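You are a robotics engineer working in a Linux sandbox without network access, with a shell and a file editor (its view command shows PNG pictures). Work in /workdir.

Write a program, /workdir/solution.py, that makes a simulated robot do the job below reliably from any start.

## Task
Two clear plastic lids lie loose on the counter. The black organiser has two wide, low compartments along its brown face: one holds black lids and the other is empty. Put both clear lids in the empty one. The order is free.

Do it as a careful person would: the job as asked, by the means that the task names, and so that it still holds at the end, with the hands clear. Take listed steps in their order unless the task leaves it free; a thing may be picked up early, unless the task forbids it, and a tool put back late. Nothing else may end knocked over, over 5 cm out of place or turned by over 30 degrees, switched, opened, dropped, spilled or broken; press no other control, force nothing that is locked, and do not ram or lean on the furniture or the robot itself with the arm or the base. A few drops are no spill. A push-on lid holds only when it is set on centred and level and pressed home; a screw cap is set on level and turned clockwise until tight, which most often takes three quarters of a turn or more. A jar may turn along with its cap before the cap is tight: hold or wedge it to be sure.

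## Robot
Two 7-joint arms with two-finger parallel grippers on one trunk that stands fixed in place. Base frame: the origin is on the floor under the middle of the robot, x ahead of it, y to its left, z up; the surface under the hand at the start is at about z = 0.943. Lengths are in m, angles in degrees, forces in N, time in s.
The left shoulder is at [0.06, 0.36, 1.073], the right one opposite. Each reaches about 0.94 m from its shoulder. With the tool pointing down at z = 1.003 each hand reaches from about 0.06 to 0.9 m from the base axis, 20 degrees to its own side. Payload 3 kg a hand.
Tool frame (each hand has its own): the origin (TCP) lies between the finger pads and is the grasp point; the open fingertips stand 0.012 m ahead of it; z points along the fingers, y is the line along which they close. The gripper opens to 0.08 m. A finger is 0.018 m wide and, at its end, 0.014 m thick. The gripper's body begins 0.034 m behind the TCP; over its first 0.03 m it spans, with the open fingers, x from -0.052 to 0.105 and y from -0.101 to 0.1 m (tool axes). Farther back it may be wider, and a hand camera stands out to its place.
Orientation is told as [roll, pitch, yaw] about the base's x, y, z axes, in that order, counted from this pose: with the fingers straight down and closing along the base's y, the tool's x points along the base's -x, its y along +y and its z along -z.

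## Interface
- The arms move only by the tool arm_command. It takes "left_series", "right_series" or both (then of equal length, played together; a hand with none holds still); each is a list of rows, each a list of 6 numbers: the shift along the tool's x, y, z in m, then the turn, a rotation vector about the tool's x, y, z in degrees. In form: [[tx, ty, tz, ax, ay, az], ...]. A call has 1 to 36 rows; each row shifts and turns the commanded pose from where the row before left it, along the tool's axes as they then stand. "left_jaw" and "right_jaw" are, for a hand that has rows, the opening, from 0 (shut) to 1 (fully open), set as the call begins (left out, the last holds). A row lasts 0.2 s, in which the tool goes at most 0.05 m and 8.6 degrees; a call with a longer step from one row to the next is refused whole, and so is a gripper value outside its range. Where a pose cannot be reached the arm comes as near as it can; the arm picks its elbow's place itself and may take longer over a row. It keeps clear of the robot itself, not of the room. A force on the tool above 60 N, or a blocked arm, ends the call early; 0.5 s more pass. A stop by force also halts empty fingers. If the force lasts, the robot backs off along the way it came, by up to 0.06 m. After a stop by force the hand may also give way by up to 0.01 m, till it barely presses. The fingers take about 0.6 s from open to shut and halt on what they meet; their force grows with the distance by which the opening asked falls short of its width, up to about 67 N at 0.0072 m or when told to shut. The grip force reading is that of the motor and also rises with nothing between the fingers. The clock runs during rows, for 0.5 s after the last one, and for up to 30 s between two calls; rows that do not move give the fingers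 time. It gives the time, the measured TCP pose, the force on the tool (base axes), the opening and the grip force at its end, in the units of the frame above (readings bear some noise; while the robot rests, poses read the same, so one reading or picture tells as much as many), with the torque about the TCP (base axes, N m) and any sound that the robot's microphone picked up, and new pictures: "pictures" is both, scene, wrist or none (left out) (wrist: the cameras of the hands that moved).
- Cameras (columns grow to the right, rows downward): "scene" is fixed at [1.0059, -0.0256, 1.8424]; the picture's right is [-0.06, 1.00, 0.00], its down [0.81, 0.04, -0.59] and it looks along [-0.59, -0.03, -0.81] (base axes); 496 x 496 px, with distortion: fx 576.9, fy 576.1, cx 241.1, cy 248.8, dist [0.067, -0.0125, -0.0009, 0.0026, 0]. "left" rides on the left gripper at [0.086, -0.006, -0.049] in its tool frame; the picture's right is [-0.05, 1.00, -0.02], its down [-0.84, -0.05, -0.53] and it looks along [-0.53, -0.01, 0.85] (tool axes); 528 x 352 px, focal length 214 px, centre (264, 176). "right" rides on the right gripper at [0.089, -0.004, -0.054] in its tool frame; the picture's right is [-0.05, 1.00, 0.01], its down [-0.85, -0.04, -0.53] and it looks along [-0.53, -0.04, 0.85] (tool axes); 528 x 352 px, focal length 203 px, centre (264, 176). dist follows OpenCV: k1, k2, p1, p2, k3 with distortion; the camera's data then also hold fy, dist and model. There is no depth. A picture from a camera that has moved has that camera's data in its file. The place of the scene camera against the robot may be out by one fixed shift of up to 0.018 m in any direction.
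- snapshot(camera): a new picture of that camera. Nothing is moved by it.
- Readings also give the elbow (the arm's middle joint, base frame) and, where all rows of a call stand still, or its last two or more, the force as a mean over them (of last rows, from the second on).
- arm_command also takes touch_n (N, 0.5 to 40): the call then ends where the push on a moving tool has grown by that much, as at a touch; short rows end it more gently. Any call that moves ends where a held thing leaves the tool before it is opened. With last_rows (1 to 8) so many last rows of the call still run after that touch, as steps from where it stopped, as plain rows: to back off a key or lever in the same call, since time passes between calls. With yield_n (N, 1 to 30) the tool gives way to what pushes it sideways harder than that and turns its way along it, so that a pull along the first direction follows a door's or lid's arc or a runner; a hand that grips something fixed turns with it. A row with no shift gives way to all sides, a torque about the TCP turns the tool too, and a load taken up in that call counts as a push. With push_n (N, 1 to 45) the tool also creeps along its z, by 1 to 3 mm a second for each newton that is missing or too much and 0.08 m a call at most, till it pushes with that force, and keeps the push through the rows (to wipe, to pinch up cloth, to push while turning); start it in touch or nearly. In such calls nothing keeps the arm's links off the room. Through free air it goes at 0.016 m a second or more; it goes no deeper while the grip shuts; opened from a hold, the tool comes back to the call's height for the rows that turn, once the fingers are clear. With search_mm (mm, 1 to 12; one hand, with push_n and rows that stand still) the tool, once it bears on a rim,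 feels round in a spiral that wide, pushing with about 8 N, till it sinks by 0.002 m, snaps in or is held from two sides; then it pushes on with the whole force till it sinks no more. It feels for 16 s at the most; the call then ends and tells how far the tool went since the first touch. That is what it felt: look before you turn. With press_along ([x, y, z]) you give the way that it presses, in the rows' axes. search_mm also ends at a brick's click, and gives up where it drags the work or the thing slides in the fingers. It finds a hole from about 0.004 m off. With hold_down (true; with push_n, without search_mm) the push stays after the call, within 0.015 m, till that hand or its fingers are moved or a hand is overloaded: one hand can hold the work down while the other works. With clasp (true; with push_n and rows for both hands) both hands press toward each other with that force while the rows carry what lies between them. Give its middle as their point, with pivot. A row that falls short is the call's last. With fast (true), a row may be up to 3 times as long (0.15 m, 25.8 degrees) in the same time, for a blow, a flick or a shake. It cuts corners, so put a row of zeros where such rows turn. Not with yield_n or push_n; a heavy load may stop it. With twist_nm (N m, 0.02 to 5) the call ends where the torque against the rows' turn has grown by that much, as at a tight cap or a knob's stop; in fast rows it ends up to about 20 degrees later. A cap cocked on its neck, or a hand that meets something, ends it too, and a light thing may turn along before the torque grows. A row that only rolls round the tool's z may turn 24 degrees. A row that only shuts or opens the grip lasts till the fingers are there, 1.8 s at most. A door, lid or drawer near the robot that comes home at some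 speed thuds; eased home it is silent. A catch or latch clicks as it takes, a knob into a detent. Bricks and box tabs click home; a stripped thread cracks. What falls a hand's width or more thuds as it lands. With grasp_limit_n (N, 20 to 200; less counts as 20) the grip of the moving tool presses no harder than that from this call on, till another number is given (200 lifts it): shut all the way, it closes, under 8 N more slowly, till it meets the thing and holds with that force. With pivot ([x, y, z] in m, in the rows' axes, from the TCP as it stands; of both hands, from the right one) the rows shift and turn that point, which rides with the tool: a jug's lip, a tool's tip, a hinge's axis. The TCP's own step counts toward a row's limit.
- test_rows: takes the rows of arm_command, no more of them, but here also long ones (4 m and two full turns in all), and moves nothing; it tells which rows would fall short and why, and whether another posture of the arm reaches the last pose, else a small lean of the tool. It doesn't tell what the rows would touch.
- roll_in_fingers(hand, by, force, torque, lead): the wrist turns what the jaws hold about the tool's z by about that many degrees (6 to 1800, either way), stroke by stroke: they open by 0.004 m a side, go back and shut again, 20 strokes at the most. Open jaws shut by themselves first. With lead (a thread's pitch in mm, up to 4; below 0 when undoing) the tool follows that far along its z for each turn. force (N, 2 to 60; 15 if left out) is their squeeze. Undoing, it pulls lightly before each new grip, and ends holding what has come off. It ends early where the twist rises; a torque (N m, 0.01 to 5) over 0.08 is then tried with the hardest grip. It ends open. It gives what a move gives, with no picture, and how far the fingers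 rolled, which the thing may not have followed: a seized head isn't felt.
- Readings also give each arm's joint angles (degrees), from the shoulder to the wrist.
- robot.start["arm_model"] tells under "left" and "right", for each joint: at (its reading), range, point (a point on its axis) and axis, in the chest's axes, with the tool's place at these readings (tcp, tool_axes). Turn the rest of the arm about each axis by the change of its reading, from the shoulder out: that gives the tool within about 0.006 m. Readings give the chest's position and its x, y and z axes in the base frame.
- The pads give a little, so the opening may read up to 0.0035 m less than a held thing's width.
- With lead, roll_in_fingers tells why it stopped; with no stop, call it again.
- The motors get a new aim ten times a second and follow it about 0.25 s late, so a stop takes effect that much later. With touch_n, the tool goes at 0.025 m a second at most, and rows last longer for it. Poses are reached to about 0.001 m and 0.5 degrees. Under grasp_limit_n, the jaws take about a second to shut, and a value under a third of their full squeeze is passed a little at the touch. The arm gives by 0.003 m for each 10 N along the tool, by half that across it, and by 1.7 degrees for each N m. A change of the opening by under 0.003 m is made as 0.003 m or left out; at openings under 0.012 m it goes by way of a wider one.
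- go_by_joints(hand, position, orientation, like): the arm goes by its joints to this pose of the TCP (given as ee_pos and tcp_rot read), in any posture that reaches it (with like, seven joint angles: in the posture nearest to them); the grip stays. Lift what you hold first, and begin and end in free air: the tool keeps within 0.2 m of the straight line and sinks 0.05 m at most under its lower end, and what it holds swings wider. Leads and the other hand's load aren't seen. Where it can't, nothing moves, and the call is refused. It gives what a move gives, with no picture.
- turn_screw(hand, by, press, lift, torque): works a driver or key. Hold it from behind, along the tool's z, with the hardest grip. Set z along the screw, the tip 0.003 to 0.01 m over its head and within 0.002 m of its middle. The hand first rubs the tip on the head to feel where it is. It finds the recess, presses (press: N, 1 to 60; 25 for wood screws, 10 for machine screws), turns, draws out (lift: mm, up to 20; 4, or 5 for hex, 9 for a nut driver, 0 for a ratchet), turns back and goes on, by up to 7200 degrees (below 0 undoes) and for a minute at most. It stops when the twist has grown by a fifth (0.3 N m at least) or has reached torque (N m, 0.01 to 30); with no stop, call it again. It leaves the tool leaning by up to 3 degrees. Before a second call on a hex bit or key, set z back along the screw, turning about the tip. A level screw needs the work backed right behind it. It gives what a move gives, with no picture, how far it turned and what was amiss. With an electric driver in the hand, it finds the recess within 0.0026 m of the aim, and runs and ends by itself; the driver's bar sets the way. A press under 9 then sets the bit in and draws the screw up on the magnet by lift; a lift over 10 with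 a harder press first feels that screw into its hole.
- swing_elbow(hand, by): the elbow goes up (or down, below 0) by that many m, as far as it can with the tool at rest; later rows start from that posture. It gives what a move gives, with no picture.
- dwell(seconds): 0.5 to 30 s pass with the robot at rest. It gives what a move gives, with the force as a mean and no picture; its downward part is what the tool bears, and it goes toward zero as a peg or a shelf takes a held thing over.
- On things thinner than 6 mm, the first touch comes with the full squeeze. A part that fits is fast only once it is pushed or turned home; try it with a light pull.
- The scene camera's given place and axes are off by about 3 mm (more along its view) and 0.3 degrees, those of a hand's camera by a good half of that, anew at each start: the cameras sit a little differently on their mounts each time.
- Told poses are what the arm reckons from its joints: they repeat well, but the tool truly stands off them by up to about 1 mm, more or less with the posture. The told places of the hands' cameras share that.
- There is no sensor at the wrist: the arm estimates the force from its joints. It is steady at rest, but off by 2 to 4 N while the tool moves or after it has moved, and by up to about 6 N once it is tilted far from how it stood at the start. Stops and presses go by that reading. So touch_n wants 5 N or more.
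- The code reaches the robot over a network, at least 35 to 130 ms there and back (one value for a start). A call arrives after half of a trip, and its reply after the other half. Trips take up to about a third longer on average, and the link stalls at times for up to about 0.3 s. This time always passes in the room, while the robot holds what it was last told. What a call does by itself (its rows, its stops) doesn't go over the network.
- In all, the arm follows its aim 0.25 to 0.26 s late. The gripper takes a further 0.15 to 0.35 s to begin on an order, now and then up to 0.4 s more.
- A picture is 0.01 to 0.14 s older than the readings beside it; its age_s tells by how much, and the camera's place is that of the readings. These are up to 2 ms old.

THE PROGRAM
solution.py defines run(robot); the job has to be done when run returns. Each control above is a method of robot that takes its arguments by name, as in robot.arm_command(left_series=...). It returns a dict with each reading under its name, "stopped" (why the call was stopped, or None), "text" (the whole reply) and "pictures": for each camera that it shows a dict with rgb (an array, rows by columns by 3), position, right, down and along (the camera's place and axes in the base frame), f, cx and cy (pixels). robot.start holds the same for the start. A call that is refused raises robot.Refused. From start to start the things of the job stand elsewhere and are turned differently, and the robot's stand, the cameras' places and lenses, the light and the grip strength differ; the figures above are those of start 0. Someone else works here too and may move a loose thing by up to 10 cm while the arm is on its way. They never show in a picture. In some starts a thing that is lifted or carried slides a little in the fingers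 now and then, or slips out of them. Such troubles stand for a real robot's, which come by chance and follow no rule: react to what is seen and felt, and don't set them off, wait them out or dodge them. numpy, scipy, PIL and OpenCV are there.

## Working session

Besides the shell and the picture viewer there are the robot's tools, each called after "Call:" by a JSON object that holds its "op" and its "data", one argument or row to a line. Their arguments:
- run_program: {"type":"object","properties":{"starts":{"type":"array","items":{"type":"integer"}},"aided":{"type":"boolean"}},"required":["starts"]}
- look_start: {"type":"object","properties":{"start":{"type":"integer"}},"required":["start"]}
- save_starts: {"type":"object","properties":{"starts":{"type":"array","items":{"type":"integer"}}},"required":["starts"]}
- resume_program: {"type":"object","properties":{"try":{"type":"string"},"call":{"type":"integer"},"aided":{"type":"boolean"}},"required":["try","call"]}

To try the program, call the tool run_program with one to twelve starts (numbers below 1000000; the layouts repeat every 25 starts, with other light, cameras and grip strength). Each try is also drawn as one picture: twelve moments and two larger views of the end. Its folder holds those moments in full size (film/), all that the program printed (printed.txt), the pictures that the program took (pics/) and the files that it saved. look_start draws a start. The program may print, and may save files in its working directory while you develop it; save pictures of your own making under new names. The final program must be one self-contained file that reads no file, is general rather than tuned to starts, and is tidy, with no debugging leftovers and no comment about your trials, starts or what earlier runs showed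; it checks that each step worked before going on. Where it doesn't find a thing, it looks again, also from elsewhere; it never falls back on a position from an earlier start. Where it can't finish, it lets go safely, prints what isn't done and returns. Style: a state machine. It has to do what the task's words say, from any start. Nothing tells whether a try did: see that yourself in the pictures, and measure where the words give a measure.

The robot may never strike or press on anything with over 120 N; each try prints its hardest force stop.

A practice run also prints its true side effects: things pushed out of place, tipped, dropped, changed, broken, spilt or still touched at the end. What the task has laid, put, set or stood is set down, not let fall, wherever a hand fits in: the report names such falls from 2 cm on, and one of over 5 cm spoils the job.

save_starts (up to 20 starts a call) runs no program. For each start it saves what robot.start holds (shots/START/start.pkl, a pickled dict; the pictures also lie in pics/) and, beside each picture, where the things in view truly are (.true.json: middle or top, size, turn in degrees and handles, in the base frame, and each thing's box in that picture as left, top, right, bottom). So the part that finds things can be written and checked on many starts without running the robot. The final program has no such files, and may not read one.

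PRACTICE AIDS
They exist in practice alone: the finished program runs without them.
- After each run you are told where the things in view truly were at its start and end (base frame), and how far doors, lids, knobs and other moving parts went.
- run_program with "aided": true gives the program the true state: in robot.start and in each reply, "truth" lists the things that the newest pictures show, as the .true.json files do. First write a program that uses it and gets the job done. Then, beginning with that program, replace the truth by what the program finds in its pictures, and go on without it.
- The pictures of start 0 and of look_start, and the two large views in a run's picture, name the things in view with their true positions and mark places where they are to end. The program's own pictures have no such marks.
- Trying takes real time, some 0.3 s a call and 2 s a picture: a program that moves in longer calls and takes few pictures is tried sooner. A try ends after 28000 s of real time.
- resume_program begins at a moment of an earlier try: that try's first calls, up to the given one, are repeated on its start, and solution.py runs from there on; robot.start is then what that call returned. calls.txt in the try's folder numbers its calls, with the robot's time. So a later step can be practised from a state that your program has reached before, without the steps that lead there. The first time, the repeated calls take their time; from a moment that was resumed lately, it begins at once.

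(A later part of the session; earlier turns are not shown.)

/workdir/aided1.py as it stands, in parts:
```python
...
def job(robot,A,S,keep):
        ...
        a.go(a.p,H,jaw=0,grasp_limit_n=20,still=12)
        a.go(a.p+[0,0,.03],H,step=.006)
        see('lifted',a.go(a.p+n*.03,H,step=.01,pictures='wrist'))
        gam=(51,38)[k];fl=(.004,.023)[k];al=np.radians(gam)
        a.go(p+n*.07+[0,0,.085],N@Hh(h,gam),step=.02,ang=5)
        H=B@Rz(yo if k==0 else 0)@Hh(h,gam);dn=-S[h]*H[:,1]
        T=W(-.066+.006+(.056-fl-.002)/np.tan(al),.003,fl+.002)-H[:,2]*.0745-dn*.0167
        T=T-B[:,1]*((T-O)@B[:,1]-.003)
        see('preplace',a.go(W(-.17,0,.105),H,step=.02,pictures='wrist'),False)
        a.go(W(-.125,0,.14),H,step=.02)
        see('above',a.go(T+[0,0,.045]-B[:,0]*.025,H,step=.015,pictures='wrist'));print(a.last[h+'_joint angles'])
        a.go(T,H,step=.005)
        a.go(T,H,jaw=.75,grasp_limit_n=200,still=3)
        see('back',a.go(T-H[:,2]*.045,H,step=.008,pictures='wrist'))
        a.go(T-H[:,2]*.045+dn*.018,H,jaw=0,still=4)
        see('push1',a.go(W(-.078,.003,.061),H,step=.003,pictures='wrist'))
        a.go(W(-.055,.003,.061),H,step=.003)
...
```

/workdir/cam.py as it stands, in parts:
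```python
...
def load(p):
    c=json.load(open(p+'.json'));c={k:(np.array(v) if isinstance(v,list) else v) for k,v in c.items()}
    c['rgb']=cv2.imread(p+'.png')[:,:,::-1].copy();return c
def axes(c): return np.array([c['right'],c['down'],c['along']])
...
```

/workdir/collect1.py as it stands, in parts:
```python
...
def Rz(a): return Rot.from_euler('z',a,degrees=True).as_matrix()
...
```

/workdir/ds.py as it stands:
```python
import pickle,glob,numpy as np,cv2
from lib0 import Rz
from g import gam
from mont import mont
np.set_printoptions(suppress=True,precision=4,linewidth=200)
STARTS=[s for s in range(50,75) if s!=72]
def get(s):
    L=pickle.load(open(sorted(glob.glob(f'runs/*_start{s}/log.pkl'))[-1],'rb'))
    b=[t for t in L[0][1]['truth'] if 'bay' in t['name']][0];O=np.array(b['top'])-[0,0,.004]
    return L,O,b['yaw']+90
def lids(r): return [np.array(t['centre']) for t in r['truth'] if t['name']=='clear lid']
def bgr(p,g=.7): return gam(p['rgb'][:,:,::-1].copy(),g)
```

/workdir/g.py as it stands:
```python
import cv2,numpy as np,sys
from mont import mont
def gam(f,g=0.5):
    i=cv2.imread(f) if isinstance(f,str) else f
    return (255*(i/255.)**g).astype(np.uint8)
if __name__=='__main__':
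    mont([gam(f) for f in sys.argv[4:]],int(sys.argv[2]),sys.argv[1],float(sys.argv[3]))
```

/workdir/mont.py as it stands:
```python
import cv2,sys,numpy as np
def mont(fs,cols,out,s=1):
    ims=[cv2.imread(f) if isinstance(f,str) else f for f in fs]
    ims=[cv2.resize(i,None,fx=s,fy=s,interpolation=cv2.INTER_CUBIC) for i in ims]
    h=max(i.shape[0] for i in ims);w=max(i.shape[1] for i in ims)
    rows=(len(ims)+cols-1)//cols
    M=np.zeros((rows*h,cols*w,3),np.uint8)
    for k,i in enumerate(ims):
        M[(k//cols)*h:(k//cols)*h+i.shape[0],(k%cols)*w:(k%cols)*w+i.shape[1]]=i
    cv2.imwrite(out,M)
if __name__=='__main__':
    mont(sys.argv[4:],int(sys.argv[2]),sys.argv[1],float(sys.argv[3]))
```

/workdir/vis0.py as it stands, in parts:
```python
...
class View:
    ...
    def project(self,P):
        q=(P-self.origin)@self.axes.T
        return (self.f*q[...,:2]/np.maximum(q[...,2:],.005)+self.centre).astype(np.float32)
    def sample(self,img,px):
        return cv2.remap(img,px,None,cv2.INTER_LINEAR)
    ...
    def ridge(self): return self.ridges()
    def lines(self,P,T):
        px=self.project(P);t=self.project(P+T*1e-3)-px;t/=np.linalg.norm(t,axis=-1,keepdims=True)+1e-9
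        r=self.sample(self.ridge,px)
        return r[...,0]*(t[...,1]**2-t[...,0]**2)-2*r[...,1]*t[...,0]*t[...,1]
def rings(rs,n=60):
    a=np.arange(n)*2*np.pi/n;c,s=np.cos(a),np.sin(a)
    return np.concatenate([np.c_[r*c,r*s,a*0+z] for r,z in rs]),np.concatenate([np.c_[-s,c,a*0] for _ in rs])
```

View /workdir/v/a.jpg

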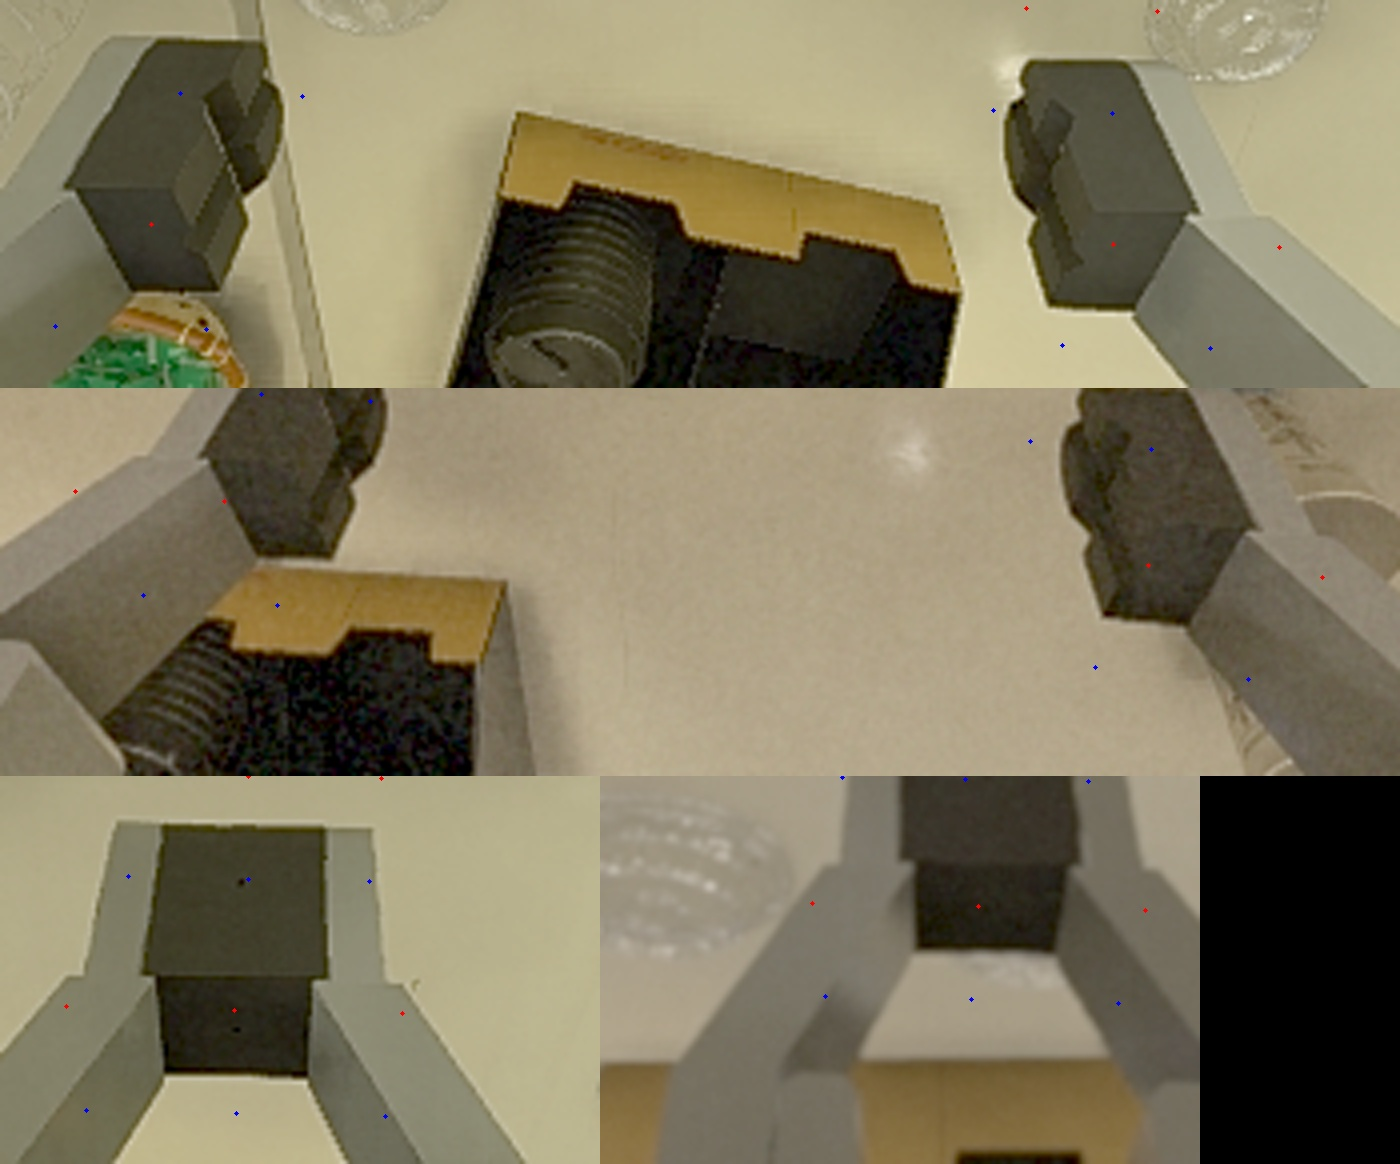

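```bash
cd /workdir && cat >> vis0.py <<'E'
def grid(*axes): return np.stack(np.meshgrid(*axes,indexing='ij'),-1).reshape(-1,len(axes))
def climb(score,start,spans,steps,rounds=3):
    best=np.array(start,float);spans=np.array(spans,float);steps=np.array(steps,float)*np.ones(len(best))
    for _ in range(rounds):
        G=best+grid(*[np.arange(-round(a/b),round(a/b)+1)*b for a,b in zip(spans,steps)])
        sc=np.concatenate([score(G[i:i+2000]) for i in range(0,len(G),2000)]);best=G[sc.argmax()]
        spans=np.minimum(spans,steps);steps=steps/2
    return best,sc.max()
def _slope(self):
    g=cv2.GaussianBlur(self.rgb.mean(2),(0,0),.9)
    a,b=cv2.Sobel(g,-1,1,0)/8,cv2.Sobel(g,-1,0,1)/8
    return np.dstack([a,b])/(cv2.dilate(np.hypot(a,b),np.ones((7,7)))+1.5)[...,None]
View.slope=cached_property(_slope);View.slope.__set_name__(View,'slope')
def _steps(self,P,T,N):
    px=self.project(P);t=self.project(P+T*1e-3)-px;t/=np.linalg.norm(t,axis=-1,keepdims=True)+1e-9
    n=t[...,::-1]*np.float32([1,-1]);n*=np.sign(((self.project(P+N*1e-3)-px)*n).sum(-1,keepdims=True))
    return (cv2.remap(self.slope,px,None,cv2.INTER_CUBIC)*n).sum(-1)
View.steps=_steps
def outline(segs,n=8):
    P,T,N=[],[],[]
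    for a,b,out in segs:
        a,b=np.array(a,float),np.array(b,float)
        P.append(np.linspace(a,b,n));T.append(np.tile((b-a)/np.linalg.norm(b-a),(n,1)));N.append(np.tile(out,(n,1)))
    return map(np.concatenate,(P,T,N))
def pads(w,Y=.0088,Z1=.0088,Z0=-.0085,X=.009):
    segs=[]
    for s in(1,-1):
        segs+=[([X,s*(w+Y),-.006],[X,s*(w+Y),.006],[0,s,0]),([X,s*(w+.002),Z1],[X,s*(w+.007),Z1],[0,0,1]),([-X,s*(w+.003),Z0],[-X,s*(w+.007),Z0],[-1,0,0])]
    return segs
def calibrate(vs,w=.04):
    P,T,N=outline(pads(w))
    d,sc=climb(lambda G:np.mean([v.steps(v.tcp+(P-G[:,None])@v.rot.T,T@v.rot.T,N@v.rot.T).mean(1) for v in vs],0),[0,0,0],[.007]*3,.001,4)
    return d,sc
RINGS=[(.0485,.001),(.0439,.0065),(.0394,.012),(.0315,.019),(.0112,.0185)]
E
cat > t2.py <<'E'
from ds import *
from vis0 import *
P,T=rings(RINGS);res=[];cal={};E=[]
for s in STARTS:
    L,O,yaw=get(s)
    for h in('left','right'):
        vs=[View(r,h) for t,r in L[:3]];d,sc=calibrate(vs);cal[s,h]=d
        e=[]
        for seg in pads(.04):
            p,t,n=outline([seg]);e.append(climb(lambda G:np.mean([v.steps(v.tcp+(p-d+G[:,None]*n)@v.rot.T,t@v.rot.T,n@v.rot.T).mean(1) for v in vs],0),[0],[.002],.0002)[0][0])
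        E.append(e)
        for tag in('over','low'):
          for r in [r for t,r in L if t==tag and h in r['pictures']][:1]:
            v=View(r,h);c=min(lids(r),key=lambda c:np.linalg.norm(c-v.tcp));c[2]=O[2]
            e0,s0=climb(lambda G:v.lines(c+G[:,None]+P,T).mean(1),[0,0,0],[.008,.008,0],.001)
            v.origin=v.origin+v.rot@d
            e1,s1=climb(lambda G:v.lines(c+G[:,None]+P,T).mean(1),[0,0,0],[.008,.008,0],.001)
            res.append([tag=='low',sc,*d*1e3,*e0[:2]*1e3,*e1[:2]*1e3,s0,s1])
res=np.array(res);pickle.dump(cal,open('cal.pkl','wb'))
for k in(0,1):
    r=res[res[:,0]==k][:,1:];print(r.mean(0).round(2),r.std(0).round(2),r.min(0).round(2),r.max(0).round(2),sep='\n')
print(np.mean(E,0)*1e3,np.std(E,0)*1e3)
E
time python3 t2.py
```

```text
[ 0.49  0.16 -0.36  0.    1.    0.19  0.83 -0.14  0.45  0.45]
[0.05 1.96 1.56 2.4  1.43 1.64 1.33 1.08 0.12 0.11]
[ 0.39 -4.   -3.75 -7.38 -2.25 -3.25 -3.5  -2.5   0.16  0.16]
[0.64 6.38 5.12 5.38 3.75 3.5  4.   3.75 0.67 0.68]
[ 0.49  0.01 -0.22 -0.21  0.89  0.06  0.94  0.04  0.47  0.45]
[0.04 1.95 1.66 2.41 1.45 1.87 1.25 1.17 0.16 0.16]
[ 0.39 -4.   -3.75 -7.38 -1.75 -6.25 -3.75 -3.    0.12  0.14]
[0.62 6.38 5.12 5.38 4.25 3.25 3.75 4.25 0.71 0.73]
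[-0.0292 -0.3208 -0.1917 -0.051  -0.1646  0.1896] [0.3358 1.1176 1.3962 0.3346 0.7024 1.2912]
real	0m7.509s
user	0m7.485s
sys	0m0.205s
```

```bash
cd /workdir && sed -i 's/Y=.0088,Z1=.0088,Z0=-.0085/Y=.0088,Z1=.0075,Z0=-.0072/' vis0.py && python3 t2.py
```

```text
[ 0.62  0.53 -0.27 -0.83  1.    0.19  0.8  -0.09  0.45  0.47]
[0.08 1.71 1.47 1.87 1.43 1.64 0.76 0.73 0.12 0.12]
[ 0.44 -2.62 -3.75 -6.   -2.25 -3.25 -1.5  -1.75  0.16  0.16]
[0.82 4.88 3.38 3.25 3.75 3.5  2.25 1.5  0.67 0.66]
[ 0.63  0.32 -0.19 -0.84  0.89  0.06  0.93  0.01  0.47  0.52]
[0.08 1.64 1.52 1.76 1.45 1.87 0.57 0.68 0.16 0.12]
[ 0.46 -2.62 -3.75 -6.   -1.75 -6.25 -0.75 -1.5   0.12  0.16]
[0.82 4.88 3.38 2.62 4.25 3.25 2.   1.75 0.71 0.7 ]
[ 0.174  -0.1458 -0.4469  0.0833 -0.2719 -0.2948] [0.5096 0.2436 0.7337 0.3289 0.2767 0.5711]
```

```bash
cd /workdir && sed -i 's/Y=.0088,Z1=.0075,Z0=-.0072,X=.009/Y=.0088,Z1=.0075,Z0=-.0066,X=.0088/' vis0.py && sed -i 's/\[.008,.008,0\],.001)/[.008,.008,.003],.001)/; s/\*e0\[:2\]\*1e3,\*e1\[:2\]\*1e3/*e0*1e3,*e1*1e3/' t2.py && python3 t2.py
```

```text
[ 0.63 -0.06 -0.38 -0.17  1.09  0.21 -0.19  1.21 -0.17 -0.18  0.48  0.48]
[0.07 1.72 1.43 1.8  1.63 1.59 2.1  1.   0.79 1.28 0.12 0.12]
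[ 0.44 -4.88 -3.75 -5.38 -1.75 -3.25 -4.5  -2.25 -3.5  -3.5   0.16  0.16]
[0.77 4.5  2.38 3.5  5.25 3.75 4.   4.75 1.5  4.25 0.68 0.68]
[ 0.64 -0.18 -0.23 -0.23  0.95  0.18  0.14  1.12 -0.02  0.36  0.57  0.58]
[0.06 1.55 1.42 1.69 1.68 1.51 1.77 0.45 0.52 0.58 0.12 0.12]
[ 0.47 -3.12 -3.75 -5.38 -2.   -2.75 -4.5   0.25 -1.   -1.    0.16  0.16]
[0.77 4.5  2.38 3.12 5.5  3.25 3.5  2.25 1.   1.5  0.73 0.73]
[-0.049   0.225   0.0635 -0.0458  0.149   0.3625] [0.0617 0.2305 0.7414 0.0619 0.3956 0.5286]
```

```bash
cd /workdir && cat >> vis0.py <<'E'
def _level(self):
    a,b=self.ridge[...,0],self.ridge[...,1];th=np.arctan2(b,a)/2
    h,w=a.shape;u,v=np.meshgrid((np.arange(w)-self.centre[0])/self.f,(np.arange(h)-self.centre[1])/self.f)
    ray=np.dstack([u,v,u*0+1])@self.axes;t=np.dstack([-np.sin(th),np.cos(th)])@self.axes[:2]
    d=t*ray[...,2:]-ray*t[...,2:];ang=2*np.arctan2(d[...,0],-d[...,1])
    return (np.dstack([np.cos(ang),np.sin(ang)])*np.hypot(a,b)[...,None]).astype(np.float32)
View.level=cached_property(_level);View.level.__set_name__(View,'level')
def ring_map(v,xs,ys,z,rs):
    res=xs[1]-xs[0];tot=0;seen=0
    for r,h in rs:
        px=v.project(grid(xs,ys,[z+h]).reshape(len(xs),len(ys),3));F=v.sample(v.level,px)
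        k=np.arange(-int(r/res)-1,int(r/res)+2);X,Y=np.meshgrid(k,k,indexing='ij');w=np.maximum(0,1-abs(np.hypot(X,Y)-r/res));w/=w.sum();a=2*np.arctan2(Y,X)
        f=lambda i,k:cv2.filter2D(i,-1,k,borderType=cv2.BORDER_CONSTANT)
        tot=tot+f(F[...,0],w*np.cos(a))+f(F[...,1],w*np.sin(a))
    return tot/len(rs),f(v.sample(v.clear,px),w)
def peaks(m,xs,ys,n,sep=.07):
    m=m.copy();out=[]
    for _ in range(n):
        i,j=np.unravel_index(m.argmax(),m.shape);out.append((m[i,j],np.array([xs[i],ys[j]])))
        m[np.hypot(xs[:,None]-xs[i],ys-ys[j])<sep]=-1
    return out
E
cat >> ds.py <<'E'
cal=pickle.load(open('cal.pkl','rb'))
def views(s,L,tags,V=None):
    from vis0 import View
    out=[]
    for t,r in L:
        if t in tags:
            for h in('left','right'):
                if h in r['pictures']:
                    v=View(r,h);v.origin=v.origin+v.rot@cal[s,h];v.r=r;v.h=h;out.append(v)
    return out
E
cat > t3.py <<'E'
from ds import *
from vis0 import *
xs=np.arange(.22,1.0,.002);ys=np.arange(-.62,.62,.002)
sets={'all':RINGS,'2':[(.046,.004),(.0315,.019)],'3':[(.046,.004),(.0112,.0185),(.0315,.019)]}
R={k:[] for k in sets}
for s in STARTS:
    L,O,yaw=get(s);vs=views(s,L,('far','near'));tr=lids(L[1][1])+lids(L[2][1])
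    for k,rs in sets.items():
        ms=[ring_map(v,xs,ys,O[2]+.0005,rs) for v in vs];m=sum(a for a,b in ms)/np.maximum(sum(b for a,b in ms),1.5)
        pk=peaks(m,xs,ys,4);ok=[min(np.linalg.norm(p-t[:2]) for t in tr)<.006 for _,p in pk]
        R[k].append([sum(ok),min([a for (a,_),o in zip(pk,ok) if o]+[1]),max(a for (a,_),o in zip(pk,ok) if not o)])
for k in R: print(k);print(np.array(R[k]).T.round(2))
E
time python3 t3.py
```

```text
all
[[1.   1.   2.   2.   0.   0.   2.   2.   2.   2.   1.   2.   2.   1.   2.   2.   2.   2.   2.   2.   2.   2.   2.   2.  ]
 [0.16 0.27 0.18 0.15 1.   1.   0.15 0.18 0.24 0.18 0.27 0.24 0.17 0.25 0.23 0.25 0.22 0.28 0.15 0.21 0.21 0.29 0.16 0.13]
 [0.17 0.19 0.16 0.16 0.23 0.29 0.19 0.15 0.18 0.24 0.22 0.17 0.17 0.18 0.16 0.15 0.17 0.18 0.16 0.17 0.18 0.23 0.17 0.16]]
2
[[1.   2.   2.   2.   2.   1.   2.   1.   2.   2.   2.   2.   2.   2.   2.   2.   2.   2.   2.   2.   2.   2.   2.   2.  ]
 [0.26 0.33 0.29 0.18 0.25 0.27 0.23 0.32 0.4  0.24 0.26 0.28 0.21 0.33 0.3  0.36 0.25 0.36 0.25 0.4  0.44 0.43 0.24 0.17]
 [0.19 0.26 0.23 0.21 0.23 0.34 0.24 0.25 0.21 0.22 0.27 0.2  0.22 0.21 0.2  0.23 0.22 0.33 0.21 0.35 0.3  0.3  0.23 0.21]]
3
[[1.   2.   2.   2.   2.   0.   2.   2.   2.   2.   1.   2.   2.   2.   2.   2.   2.   2.   2.   2.   2.   2.   2.   2.  ]
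 [0.25 0.25 0.23 0.2  0.2  1.   0.28 0.21 0.3  0.25 0.37 0.27 0.25 0.27 0.28 0.32 0.32 0.33 0.26 0.34 0.35 0.35 0.25 0.22]
 [0.25 0.25 0.25 0.24 0.23 0.27 0.25 0.29 0.19 0.26 0.31 0.21 0.19 0.23 0.23 0.27 0.24 0.25 0.24 0.22 0.32 0.25 0.2  0.2 ]]
real	0m30.358s
user	0m28.982s
sys	0m2.719s
```

```bash
cd /workdir && cat > t3.py <<'E'
from ds import *
from vis0 import *
xs=np.arange(.22,1.0,.002);ys=np.arange(-.62,.62,.002);ims=[]
for s in (50,54,55,74):
    L,O,yaw=get(s);vs=views(s,L,('far','near'));print(s,cal[s,'left'],cal[s,'right'],lids(L[1][1]),lids(L[2][1]))
    ms=[ring_map(v,xs,ys,O[2]+.0005,[(.046,.004),(.0315,.019)]) for v in vs];m=sum(a for a,b in ms)/np.maximum(sum(b for a,b in ms),1.5)
    T=[];C=[]
    for v in vs:
        px=v.project(grid(xs,ys,[O[2]+.008]).reshape(len(xs),len(ys),3));ok=v.sample(v.clear,px)>.99
        T.append(np.where(ok,v.sample(cv2.GaussianBlur((v.ridge**2).sum(2),(0,0),1.5),px),np.nan))
        g=cv2.GaussianBlur(v.rgb,(0,0),1.5)+8;c=np.log(g[...,2]*2/(g[...,0]+g[...,1]));c8=np.clip(c*200+200,0,255).astype(np.uint8)
        C.append(np.where(ok,v.sample(c-(cv2.medianBlur(c8,101).astype(np.float32)-199.5)/200,px),np.nan))
    for a in(m*3,np.fmin.reduce(T),np.fmin.reduce(C)*8+.2): ims.append(cv2.applyColorMap(np.clip(np.nan_to_num(a)[::-1,::-1]*255,0,255).astype(np.uint8),cv2.COLORMAP_VIRIDIS))
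mont(ims,3,'v/a.jpg',.75)
E
time python3 t3.py
```

```text
50 [ 0.0011 -0.0037  0.0008] [-0.0001 -0.0021 -0.0014] [array([ 0.563, -0.234,  0.952]), array([0.571, 0.155, 0.952])] [array([ 0.563, -0.234,  0.952]), array([0.571, 0.155, 0.952])]
54 [-0.0019 -0.0011  0.002 ] [-0.0031  0.0024  0.0001] [array([ 0.638, -0.023,  0.946]), array([0.655, 0.116, 0.946])] [array([ 0.638, -0.023,  0.946]), array([0.655, 0.116, 0.946])]
55 [ 0.0008 -0.0021 -0.0009] [ 0.0001  0.0021 -0.0001] [array([ 0.527, -0.186,  0.954]), array([0.38 , 0.078, 0.954])] [array([ 0.527, -0.186,  0.954]), array([0.38 , 0.078, 0.954])]
74 [ 0.0008 -0.0005  0.0003] [-0.001   0.0006 -0.0005] [array([0.763, 0.194, 0.951]), array([0.663, 0.339, 0.951])] [array([0.763, 0.194, 0.951]), array([0.663, 0.339, 0.951])]
real	0m1.660s
user	0m1.776s
sys	0m0.156s
```

View /workdir/v/a.jpg

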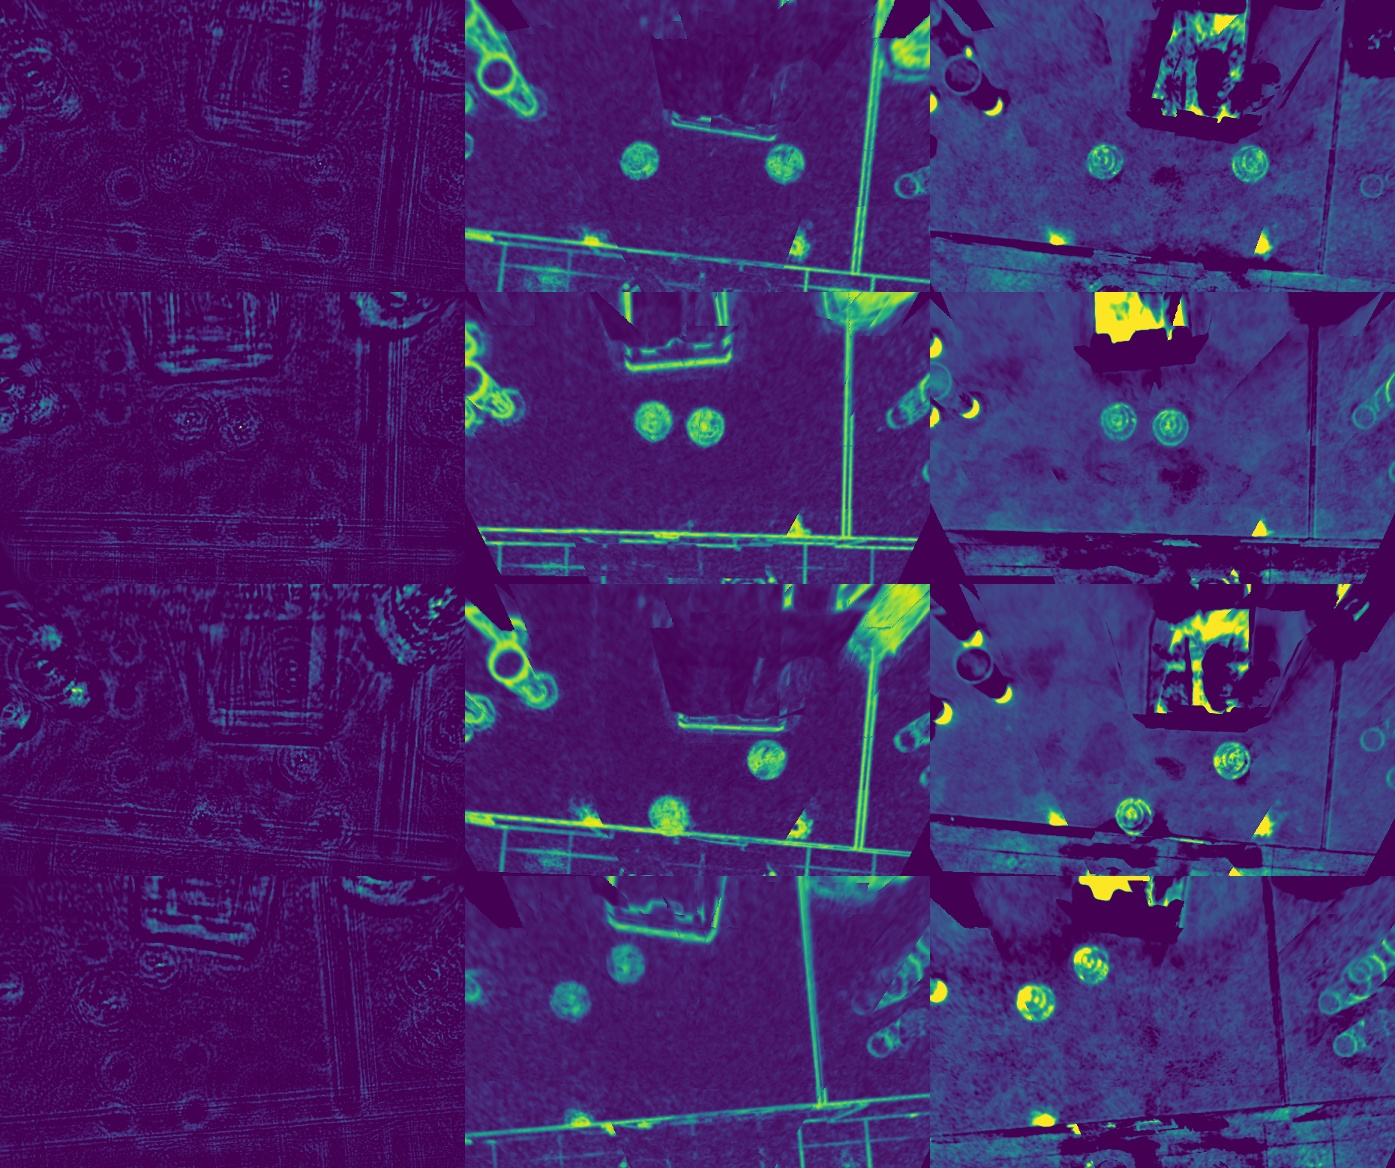

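```bash
cd /workdir && cat >> vis0.py <<'E'
def texture_map(vs,xs,ys,z):
    P=grid(xs,ys,[z]).reshape(len(xs),len(ys),3);T=[]
    for v in vs:
        px=v.project(P);T.append(np.where(v.sample(v.clear,px)>.99,v.sample(cv2.GaussianBlur((v.ridge**2).sum(2),(0,0),1.5),px),np.nan))
    return np.nan_to_num(np.fmin.reduce(T))
def disc_map(tex,res):
    k=np.arange(-int(.066/res),int(.066/res)+1)*res;X,Y=np.meshgrid(k,k,indexing='ij');r=np.hypot(X,Y);sec=(np.arctan2(Y,X)*4/np.pi//1)%8
    f=lambda m:cv2.filter2D(tex,-1,m/m.sum(),borderType=cv2.BORDER_CONSTANT)
    ins=np.array([f((sec==i)&(r>.025)&(r<.048)) for i in range(8)]+[f(r<.025)]);out=np.array([f((sec==i)&(r>.055)&(r<.066)) for i in range(8)])
    return (ins.min(0)+ins.mean(0))/2-np.sort(out,0)[:6].mean(0)
E
cat > t3.py <<'E'
from ds import *
from vis0 import *
xs=np.arange(.22,1.0,.003);ys=np.arange(-.66,.66,.003);R=[];ims=[];Q=[]
P,T=rings(RINGS)
for s in STARTS:
    L,O,yaw=get(s);vs=views(s,L,('far','near'));tr=lids(L[1][1])+lids(L[2][1]);Z=O[2]+.0005
    m=disc_map(texture_map(vs,xs,ys,Z+.008),.003)
    pk=peaks(m,xs,ys,4);ok=[min(np.linalg.norm(p-t[:2]) for t in tr)<.008 for _,p in pk]
    R.append([sum(ok),min([a for (a,_),o in zip(pk,ok) if o]+[1]),*max((a,*p) for (a,p),o in zip(pk,ok) if not o)])
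    for v in views(s,L,('over','low')):
        c=min(lids(v.r),key=lambda c:np.linalg.norm(c-v.tcp));g=np.arange(-.12,.12,.001);x,y=c[0]+g,c[1]+g
        m,seen=ring_map(v,x,y,Z,RINGS);pk=peaks(m,x,y,3,.01);e=np.linalg.norm(pk[0][1]-c[:2])
        m2,_=ring_map(v,x,y,Z,[(r,.0195-z) for r,z in RINGS])
        Q.append([v.tcp[2]-Z,pk[0][0],pk[1][0],m2.max(),e])
        if pk[0][0]<.3 or e>.004: print(s,v.h,np.round(Q[-1],3));ims.append(bgr(v.r['pictures'][v.h]))
print(np.array(R).T.round(2));Q=np.array(Q)
for k in(Q[:,0]>.15,Q[:,0]<.15):print(np.percentile(Q[k],[0,10,50,90,100],0).T.round(3))
mont(ims[:9],3,'v/a.jpg',.9)
E
time python3 t3.py
```

```text
50 left [0.19  0.298 0.101 0.135 0.002]
53 left [0.189 0.283 0.092 0.111 0.001]
53 left [0.1   0.268 0.084 0.085 0.002]
53 left [0.1   0.276 0.092 0.098 0.002]
56 right [0.189 0.297 0.112 0.119 0.001]
56 right [0.1   0.287 0.082 0.095 0.001]
56 right [0.1   0.297 0.09  0.077 0.001]
57 left [0.189 0.274 0.116 0.1   0.005]
57 right [0.189 0.261 0.135 0.149 0.   ]
59 left [0.189 0.254 0.151 0.119 0.   ]
60 left [0.189 0.142 0.105 0.113 0.001]
60 left [0.099 0.229 0.084 0.092 0.001]
60 left [0.099 0.228 0.082 0.077 0.001]
61 right [0.1   0.298 0.091 0.081 0.001]
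63 right [0.19  0.239 0.093 0.09  0.001]
63 right [0.1   0.289 0.067 0.075 0.001]
64 left [0.189 0.184 0.134 0.148 0.   ]
64 right [0.1   0.298 0.072 0.095 0.002]
66 left [0.1   0.285 0.105 0.14  0.   ]
66 left [0.101 0.292 0.123 0.12  0.   ]
73 left [0.188 0.23  0.12  0.115 0.001]
74 left [0.19  0.291 0.118 0.149 0.   ]
74 right [0.118 0.129 0.104 0.134 0.001]
74 right [0.118 0.136 0.097 0.115 0.001]
[[ 2.    2.    2.    2.    2.    2.    2.    1.    2.    1.    2.    2.    2.    2.    2.    2.    2.    2.    1.    2.    2.    2.    1.    1.  ]
 [ 0.42  0.4   0.54  0.43  0.51  0.48  0.41  0.48  0.62  0.22  0.32  0.43  0.38  0.35  0.41  0.41  0.6   0.54  0.49  0.38  0.62  0.37  0.42  0.29]
 [ 0.43  0.37  0.41  0.32  0.4   0.43  0.41  0.47  0.51  0.33  0.31  0.34  0.4   0.38  0.38  0.39  0.63  0.4   0.42  0.41  0.47  0.5   0.33  0.29]
 [ 0.91  0.86  0.91  0.96  0.96  0.96  0.96  0.51  0.96  0.96  0.96  0.96  0.96  0.72  0.94  0.67  0.91  0.95  0.77  0.93  0.96  0.96  0.59  0.76]
 [-0.62 -0.62  0.59 -0.43 -0.47 -0.59 -0.46  0.3  -0.49 -0.42 -0.21 -0.62 -0.53  0.62  0.62  0.53 -0.62 -0.39 -0.03 -0.59 -0.36 -0.44 -0.26  0.18]]
[[0.188 0.189 0.189 0.19  0.207]
 [0.142 0.259 0.387 0.513 0.556]
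 [0.092 0.104 0.121 0.168 0.278]
 [0.09  0.109 0.132 0.156 0.207]
 [0.    0.    0.001 0.002 0.005]]
[[0.098 0.099 0.1   0.1   0.118]
 [0.129 0.288 0.384 0.479 0.533]
 [0.067 0.079 0.095 0.128 0.215]
 [0.075 0.084 0.099 0.125 0.14 ]
 [0.    0.    0.001 0.002 0.002]]
real	0m15.601s
user	0m15.427s
sys	0m0.452s
```

View /workdir/v/a.jpg

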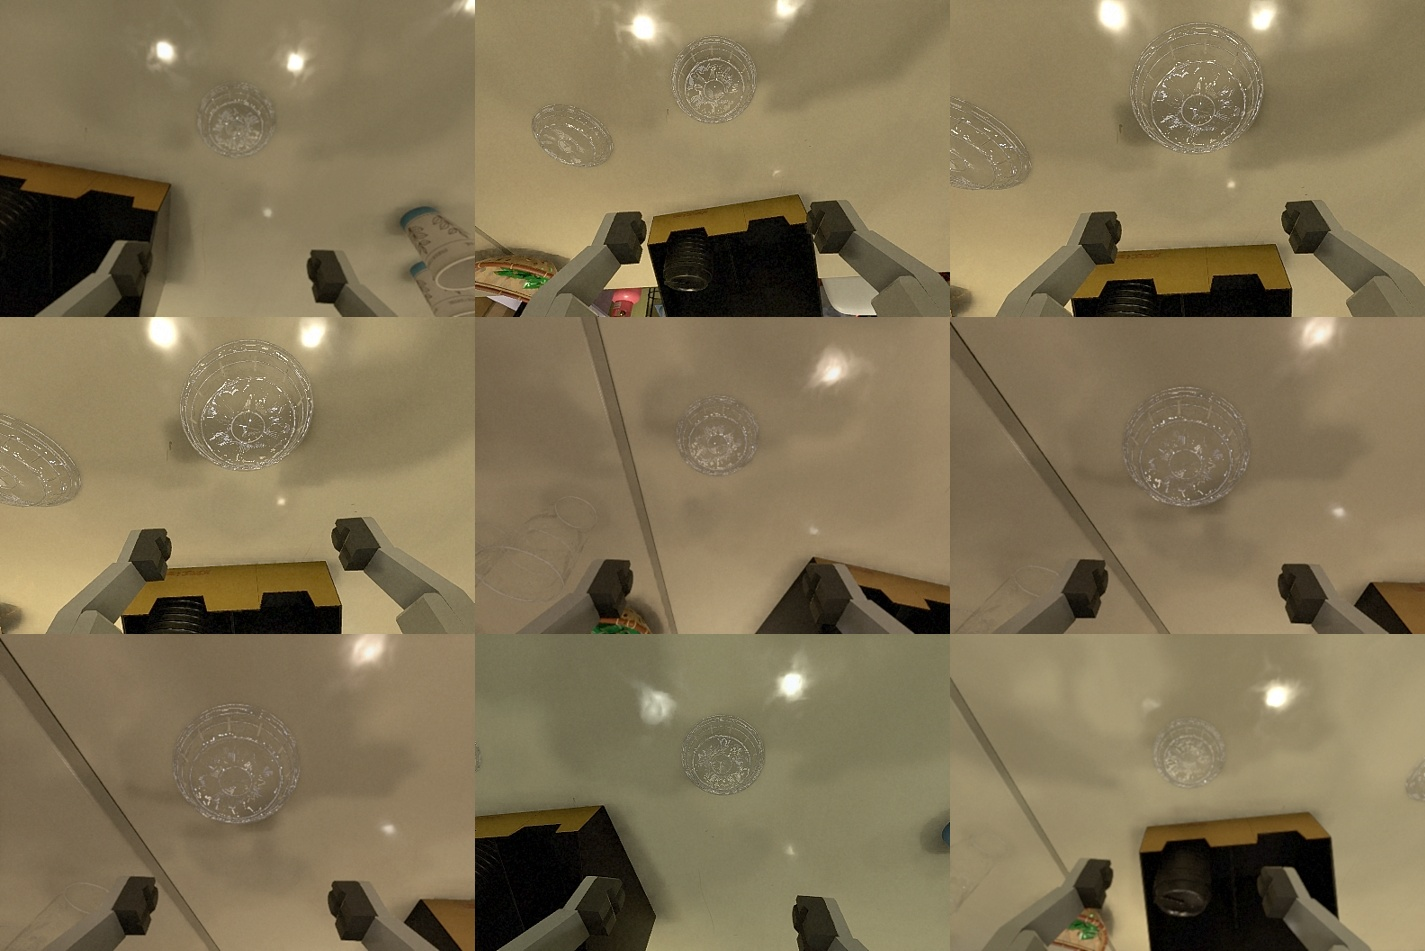

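```bash
cd /workdir && cat >> vis0.py <<'E'
def prop(f):
    p=cached_property(f);setattr(View,f.__name__,p);p.__set_name__(View,f.__name__)
@prop
def tones(self):
    g=cv2.GaussianBlur(self.rgb,(0,0),1.0);px=g[:220:3,::3].reshape(-1,3);l=px.sum(1)
    return g/np.median(px[l>.6*np.percentile(l,90)],0)
@prop
def brown(self):
    t=self.tones;return np.clip((t[...,0]-t[...,2])/(t[...,0]+.25)/.3,0,1)
@prop
def black(self): return np.clip((.5-self.tones.max(2))/.25,0,1)
def slopes(g,eps):
    a,b=cv2.Sobel(g,-1,1,0)/8,cv2.Sobel(g,-1,0,1)/8
    return np.dstack([a,b])/(cv2.dilate(np.hypot(a,b),np.ones((7,7)))+eps)[...,None]
@prop
def bslope(self): return slopes(self.tones[...,2]-self.tones[...,0],.015)*self.clear[...,None]
def steps(self,F,P,T,N):
    px=self.project(P);t=self.project(P+T*1e-3)-px;t/=np.linalg.norm(t,axis=-1,keepdims=True)+1e-9
    n=t[...,::-1]*np.float32([1,-1]);n*=np.sign(((self.project(P+N*1e-3)-px)*n).sum(-1,keepdims=True))
    return (cv2.remap(F,px,None,cv2.INTER_CUBIC)*n).sum(-1)
def turned(P,yaw):
    c,s=np.cos(np.radians(yaw))[:,None],np.sin(np.radians(yaw))[:,None]
    return np.stack([c*P[:,0]-s*P[:,1],s*P[:,0]+c*P[:,1],0*c+P[:,2]],-1)
def placed(P,G,Z): return turned(P,G[:,2])+np.c_[G[:,:2],G[:,0]*0+Z][:,None]
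# origin: foot of the face's middle
def face_segs(Wd=.134,H=.056,Hn=.0385,vn=.067):
    S=[([0,-.025,H],[0,.025,H],[0,0,1])]
    for s in(1,-1):
        S+=[([0,s*.005,0],[0,s*.06,0],[0,0,-1]),([0,s*.07,0],[0,s*.128,0],[0,0,-1]),([0,s*Wd,.005],[0,s*Wd,.05],[0,s,0]),([0,s*.105,H],[0,s*.13,H],[0,0,1]),([0,s*(vn-.024),Hn],[0,s*(vn+.024),Hn],[0,0,1])]
        S+=[([0,s*vn+k*.029,.042],[0,s*vn+k*.032,.053],[0,-k,0]) for k in(1,-1)]
    return S
def org_coarse(vs,Z):
    vv=np.linspace(-.12,.12,7);face=grid([0],vv,[.012,.03]);inner=grid([.04,.09],vv,[.05]);around=np.r_[grid([-.025],vv,[0]),grid([0],[-.16,.16],[0,.02,.04])]
    def sc(G):
        f,i,a=(placed(p,G,Z) for p in(face,inner,around))
        return np.mean([v.sample(v.brown*v.clear,v.project(f)).mean(1)*v.sample(v.black*v.clear,v.project(i)).mean(1)*(1-v.sample(np.maximum(v.black,v.brown)*v.clear,v.project(a)).mean(1)) for v in vs],0)
    return climb(sc,[.72,0,0],[.3,.36,48],[.015,.02,8],3)
def org_fine(vs,Z,g,span=.012):
    P,T,N=outline(face_segs(),5)
    def sc(G):
        p,t,n=placed(P,G,Z),turned(T,G[:,2]),turned(N,G[:,2])
        return np.mean([steps(v,v.bslope,p,t,n).mean(1) for v in vs],0)
    return climb(sc,g,[span,span,4],[.002,.002,1],4)
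def edge_fit(vs,Z):
    xs=np.arange(.16,.52,.002);ang=np.arange(-16,16.1,.5);ys=np.linspace(-.35,.35,60)
    G=grid(xs,ang);P=np.stack(np.broadcast_arrays(G[:,:1]-np.tan(np.radians(G[:,1:]))*ys,ys,Z),-1);S=[]
    for v in vs:
        a,b=v.project(P-[.003,0,0]),v.project(P+[.003,0,0]);ok=v.sample(v.clear,a)*v.sample(v.clear,b)>.99
        t=np.log(v.tones+.1);S.append(np.median(abs(v.sample(t,a)-v.sample(t,b)).mean(2)*ok,1))
    S=np.mean(S,0).reshape(len(xs),-1);best=S.max(1)
    top=[i for i in range(len(xs)) if best[i]==best[max(0,i-2):i+3].max() and best[i]>max(.05,.25*best.max())]
    i=top[-1];return xs[i],ang[S[i].argmax()],best[i],best.max(),best[i+8:].max()
E
cat > t3.py <<'E'
from ds import *
from vis0 import *
import time
R=[];E=[];Q=[]
for s in STARTS:
    L,O,yaw=get(s);vs=views(s,L,('far',));Z=O[2]+.0005;F=O+Rz(yaw)@[-.07,-.064,0];tr=np.r_[F[:2],yaw]
    g,s0=org_coarse(vs,Z);g1,s1=org_fine(vs,Z,g);vo=views(s,L,('org',));g2,s2=org_fine(vo,Z,g1)
    d=lambda g:[*(Rz(yaw).T[:2,:2]@(g-tr)[:2]*1e3),g[2]-yaw]
    R.append([s0,*d(g),s1,*d(g1),s2,*d(g2)])
    e=[]
    for seg in face_segs():
        p,t,n=outline([seg]);B=Rz(g2[2]);v=vo[0]
        e.append(climb(lambda G:steps(v,v.bslope,np.r_[g2[:2],Z]+(p+G[:,None]*n)@B.T,t@B.T,n@B.T).mean(1),[0],[.005],.0005)[0][0])
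    E.append(e)
    tp=[np.array(r[h+'_ee_pos']) for (t,r),h in zip([x for x in L if x[0]=='edge'],('left','right'))];a=-np.degrees(np.arctan2(tp[0][0]-tp[1][0],tp[0][1]-tp[1][1]));x=(tp[0][0]+tp[1][0])/2+.009+.014*abs(np.radians(a))
    ex,ea,*sc=edge_fit(views(s,L,('near',)),Z);Q.append([(ex-x)*1e3,ea-a,*sc])
print(np.percentile(R,[0,10,50,90,100],0).round(2));print((np.median(E,0)*1e3).round(1));print(np.array(Q).T.round(2))
E
time python3 t3.py
```

```text
[[  0.51  -6.42 -16.39  -6.     0.61  -3.27  -2.83  -0.5    0.74  -2.1   -4.37  -0.62]
 [  0.55  -4.81 -11.06  -1.     0.63  -1.38  -1.77  -0.38   0.76  -1.66  -2.16  -0.62]
 [  0.84  -0.52  -1.45   0.     0.72  -0.61  -1.16  -0.12   0.78  -0.86  -0.74  -0.25]
 [  0.96   3.35   5.27   1.7    0.78   0.65  -0.02   0.21   0.81   0.5    0.02   0.25]
 [  0.98  10.27  12.41   3.     0.8    2.02   1.34   0.62   0.82   1.34   0.75   0.38]]
[ 0.5  0.2  0.6 -1.1  0.  -0.2 -1.1  0.6 -0.2 -0.6  0.8  1.   0.4 -2.6 -0.6]
[[-0.06  0.25  2.75  3.51  1.01  0.23 -1.59  4.28 -0.2  -3.3   0.01  1.84 -0.15  2.    0.48  2.51  1.33  2.04  1.04 -0.21  0.55  0.26  1.54  2.01]
 [ 0.6   0.17 -0.13 -0.18 -0.1  -0.08  0.05 -0.31 -0.53  0.07 -0.38  0.17 -0.1   0.37  0.01 -0.18 -0.29 -0.04 -0.21  0.21  0.01  0.13  0.21 -0.08]
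 [ 0.22  0.32  0.4   0.37  0.44  0.38  0.3   0.44  0.36  0.42  0.62  0.37  0.28  0.73  0.4   0.3   0.52  0.32  0.43  0.57  0.48  0.34  0.48  0.34]
 [ 0.88  0.9   0.48  0.37  0.49  0.38  0.84  0.67  0.48  0.79  0.84  1.05  0.59  0.73  0.4   0.49  0.95  0.6   0.43  0.57  0.89  0.51  0.52  0.9 ]
 [ 0.03  0.04  0.03  0.02  0.02  0.04  0.03  0.02  0.02  0.02  0.02  0.02  0.03  0.03  0.02  0.02  0.02  0.02  0.02  0.02  0.03  0.03  0.03  0.02]]
real	0m9.307s
user	0m9.149s
sys	0m0.726s
```

```bash
cd /workdir && cat > t3.py <<'E'
from ds import *
from vis0 import *
from scipy.spatial.transform import Rotation as Rot
R=[]
for s in STARTS:
    L,O,yaw=get(s);Z=O[2]+.0005;F=O+Rz(yaw)@[-.07,-.064,0];row=[]
    for tags in(('far',),('org',)):
        e=[]
        for side in(1,-1):
            P=grid(np.linspace(.035,.095,9),side*np.linspace(.045,.095,9),[.06,.08,.10])@Rz(yaw).T+F;a=[]
            for v in views(s,L,tags):
                g=v.tones.mean(2);d=abs(cv2.GaussianBlur(g,(0,0),1)-cv2.GaussianBlur(g,(0,0),2.5));px=v.project(P[None]);ok=v.sample(v.clear,px)>.99
                a+=list(v.sample(d,px)[ok])
            e.append(np.median(a))
        row.append(e[1]/e[0])
    R.append(row)
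print(np.array(R).T.round(1))
P,T=rings(RINGS,40)
def held(v,S):
    def sc(G):
        M=v.rot@np.array([[S,0,0],[0,0,S],[0,-1,0.]])@Rot.from_euler('xy',G[:,3:5],degrees=True).as_matrix()
        c=v.tcp+(G[:,:3]*[1,S,1])@v.rot.T
        return v.lines(c[:,None]+(P-[0,0,.0095])@M.transpose(0,2,1),T@M.transpose(0,2,1)).mean(1)
    rng=np.random.default_rng(0);mu=np.array([0,-.009,.026,3,0]);sd=np.array([.005,.004,.007,8,4]);G=mu+sd*rng.standard_normal((4000,5))
    for k in range(7):
        s=sc(G);top=G[np.argsort(-s)[:30]];G=np.r_[top,np.repeat(top,30,0)+sd*.4*.75**k*rng.standard_normal((900,5))]
    return top[0],s.max()
def test(r,d,tag=''):
    v=View(r,'left');v.origin=v.origin+v.rot@d;v.clear[:]=1
    ts=[t for t in r['truth'] if t['name']=='clear lid']
    if not ts:return
    t=min(ts,key=lambda t:np.linalg.norm(t['centre']-v.tcp));g,s=held(v,1)
    print(tag,r['left_grip_width'],(v.rot.T@(t['centre']-v.tcp)*1e3).round(1),t['tilt'],'fit',(g*[1e3,1e3,1e3,1,1]).round(1),round(s,2))
for s in(25,38,43):
    L=pickle.load(open(f'runs/009_start{s}/log.pkl','rb'));d,_=calibrate([View(r,'left') for t,r in L[:5] if 'left' in r['pictures']])
    if s==25:
        for r in pickle.load(open('runs/010_start25/log.pkl','rb')): test(r,d)
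    for t,r in L:
        if t in('lifted','preplace','above') and 'left' in r['pictures']: test(r,d,f'{s} {t}')
E
time python3 t3.py
```

```text
[[ 2.9  5.5  4.2  6.1 11.3  7.3  3.   5.5  7.   7.2  4.8  3.   5.6  3.9  4.3  3.1  6.6  8.2  6.4  5.4  8.3  5.9  5.9  2.8]
 [ 3.   2.8  4.3  3.8  6.2  5.7  3.5  2.9  4.2  2.   3.1  3.6  3.4  3.7  2.8  4.2  5.4  4.4  8.1  2.7  4.5  1.2  2.7  4.8]]
 0.0045 [  0.4 -10.6  18. ] 8 fit [-1.8 -6.9 19.5  2.4  3.9] 0.3
 0.0048 [ -0.  -10.8  19.7] 8 fit [  0.6 -14.3  33.2   5.4   3. ] 0.26
 0.0035 [-0.5 -8.1 25.4] 0 fit [ 1.2 -8.9  9.8 -0.  -0.5] 0.31
 0.0048 [ -3.7 -11.3  18.9] 8 fit [ 5.1 -8.5 31.2 -4.  -2.2] 0.29
 0.0045 [  0.  -11.2  19.3] 8 fit [  2.2 -19.1  35.8   3.5  -3.3] 0.29
 0.0035 [-0.2 -8.3 26.2] 1 fit [ 1.2 -8.6 26.2 -0.2  0.5] 0.34
 0.0035 [-0.4 -7.8 26.2] 1 fit [-8.7 -9.  19.4 -1.4 -0.2] 0.33
 0.0035 [-0.2 -8.1 26.5] 1 fit [-5.  -8.1 16.   1.2  1.8] 0.33
25 lifted 0.0077 [ -0.3 -19.4  32.6] 28 fit [  4.8 -12.5  13.7  15.9   9.2] 0.31
25 preplace 0.0038 [ -1.5 -26.9  26.2] 96 fit [-0.2 -6.3 39.  -2.2 -0.3] 0.38
25 above 0.0038 [ -1.4 -26.8  26.6] 96 fit [-21.3  -7.3  17.3  -2.5  -0.5] 0.25
38 lifted 0.0045 [-0.1 -6.2 26.1] 1 fit [11.5 -5.  31.9 -3.5  2.8] 0.3
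38 preplace 0.0045 [ 0.1 -7.3 26.1] 50 fit [-7.7 -4.2 28.5 -1.4  3.9] 0.31
38 above 0.0043 [ 0.1 -7.3 26.1] 50 fit [-13.8  -4.6  32.8  -3.    2.4] 0.41
38 lifted 0.0049 [ -0.1 -11.3  26.2] 9 fit [  9.  -10.3  40.1   5.1   7.2] 0.36
38 preplace 0.0049 [  0.1 -11.5  25.6] 47 fit [-7.7 -6.3 27.1  5.   4.2] 0.31
38 above 0.0049 [ -0.1 -11.9  25.7] 47 fit [-5.3 -7.1 29.2  5.6  4.1] 0.32
real	0m5.248s
user	0m5.018s
sys	0m0.455s
```

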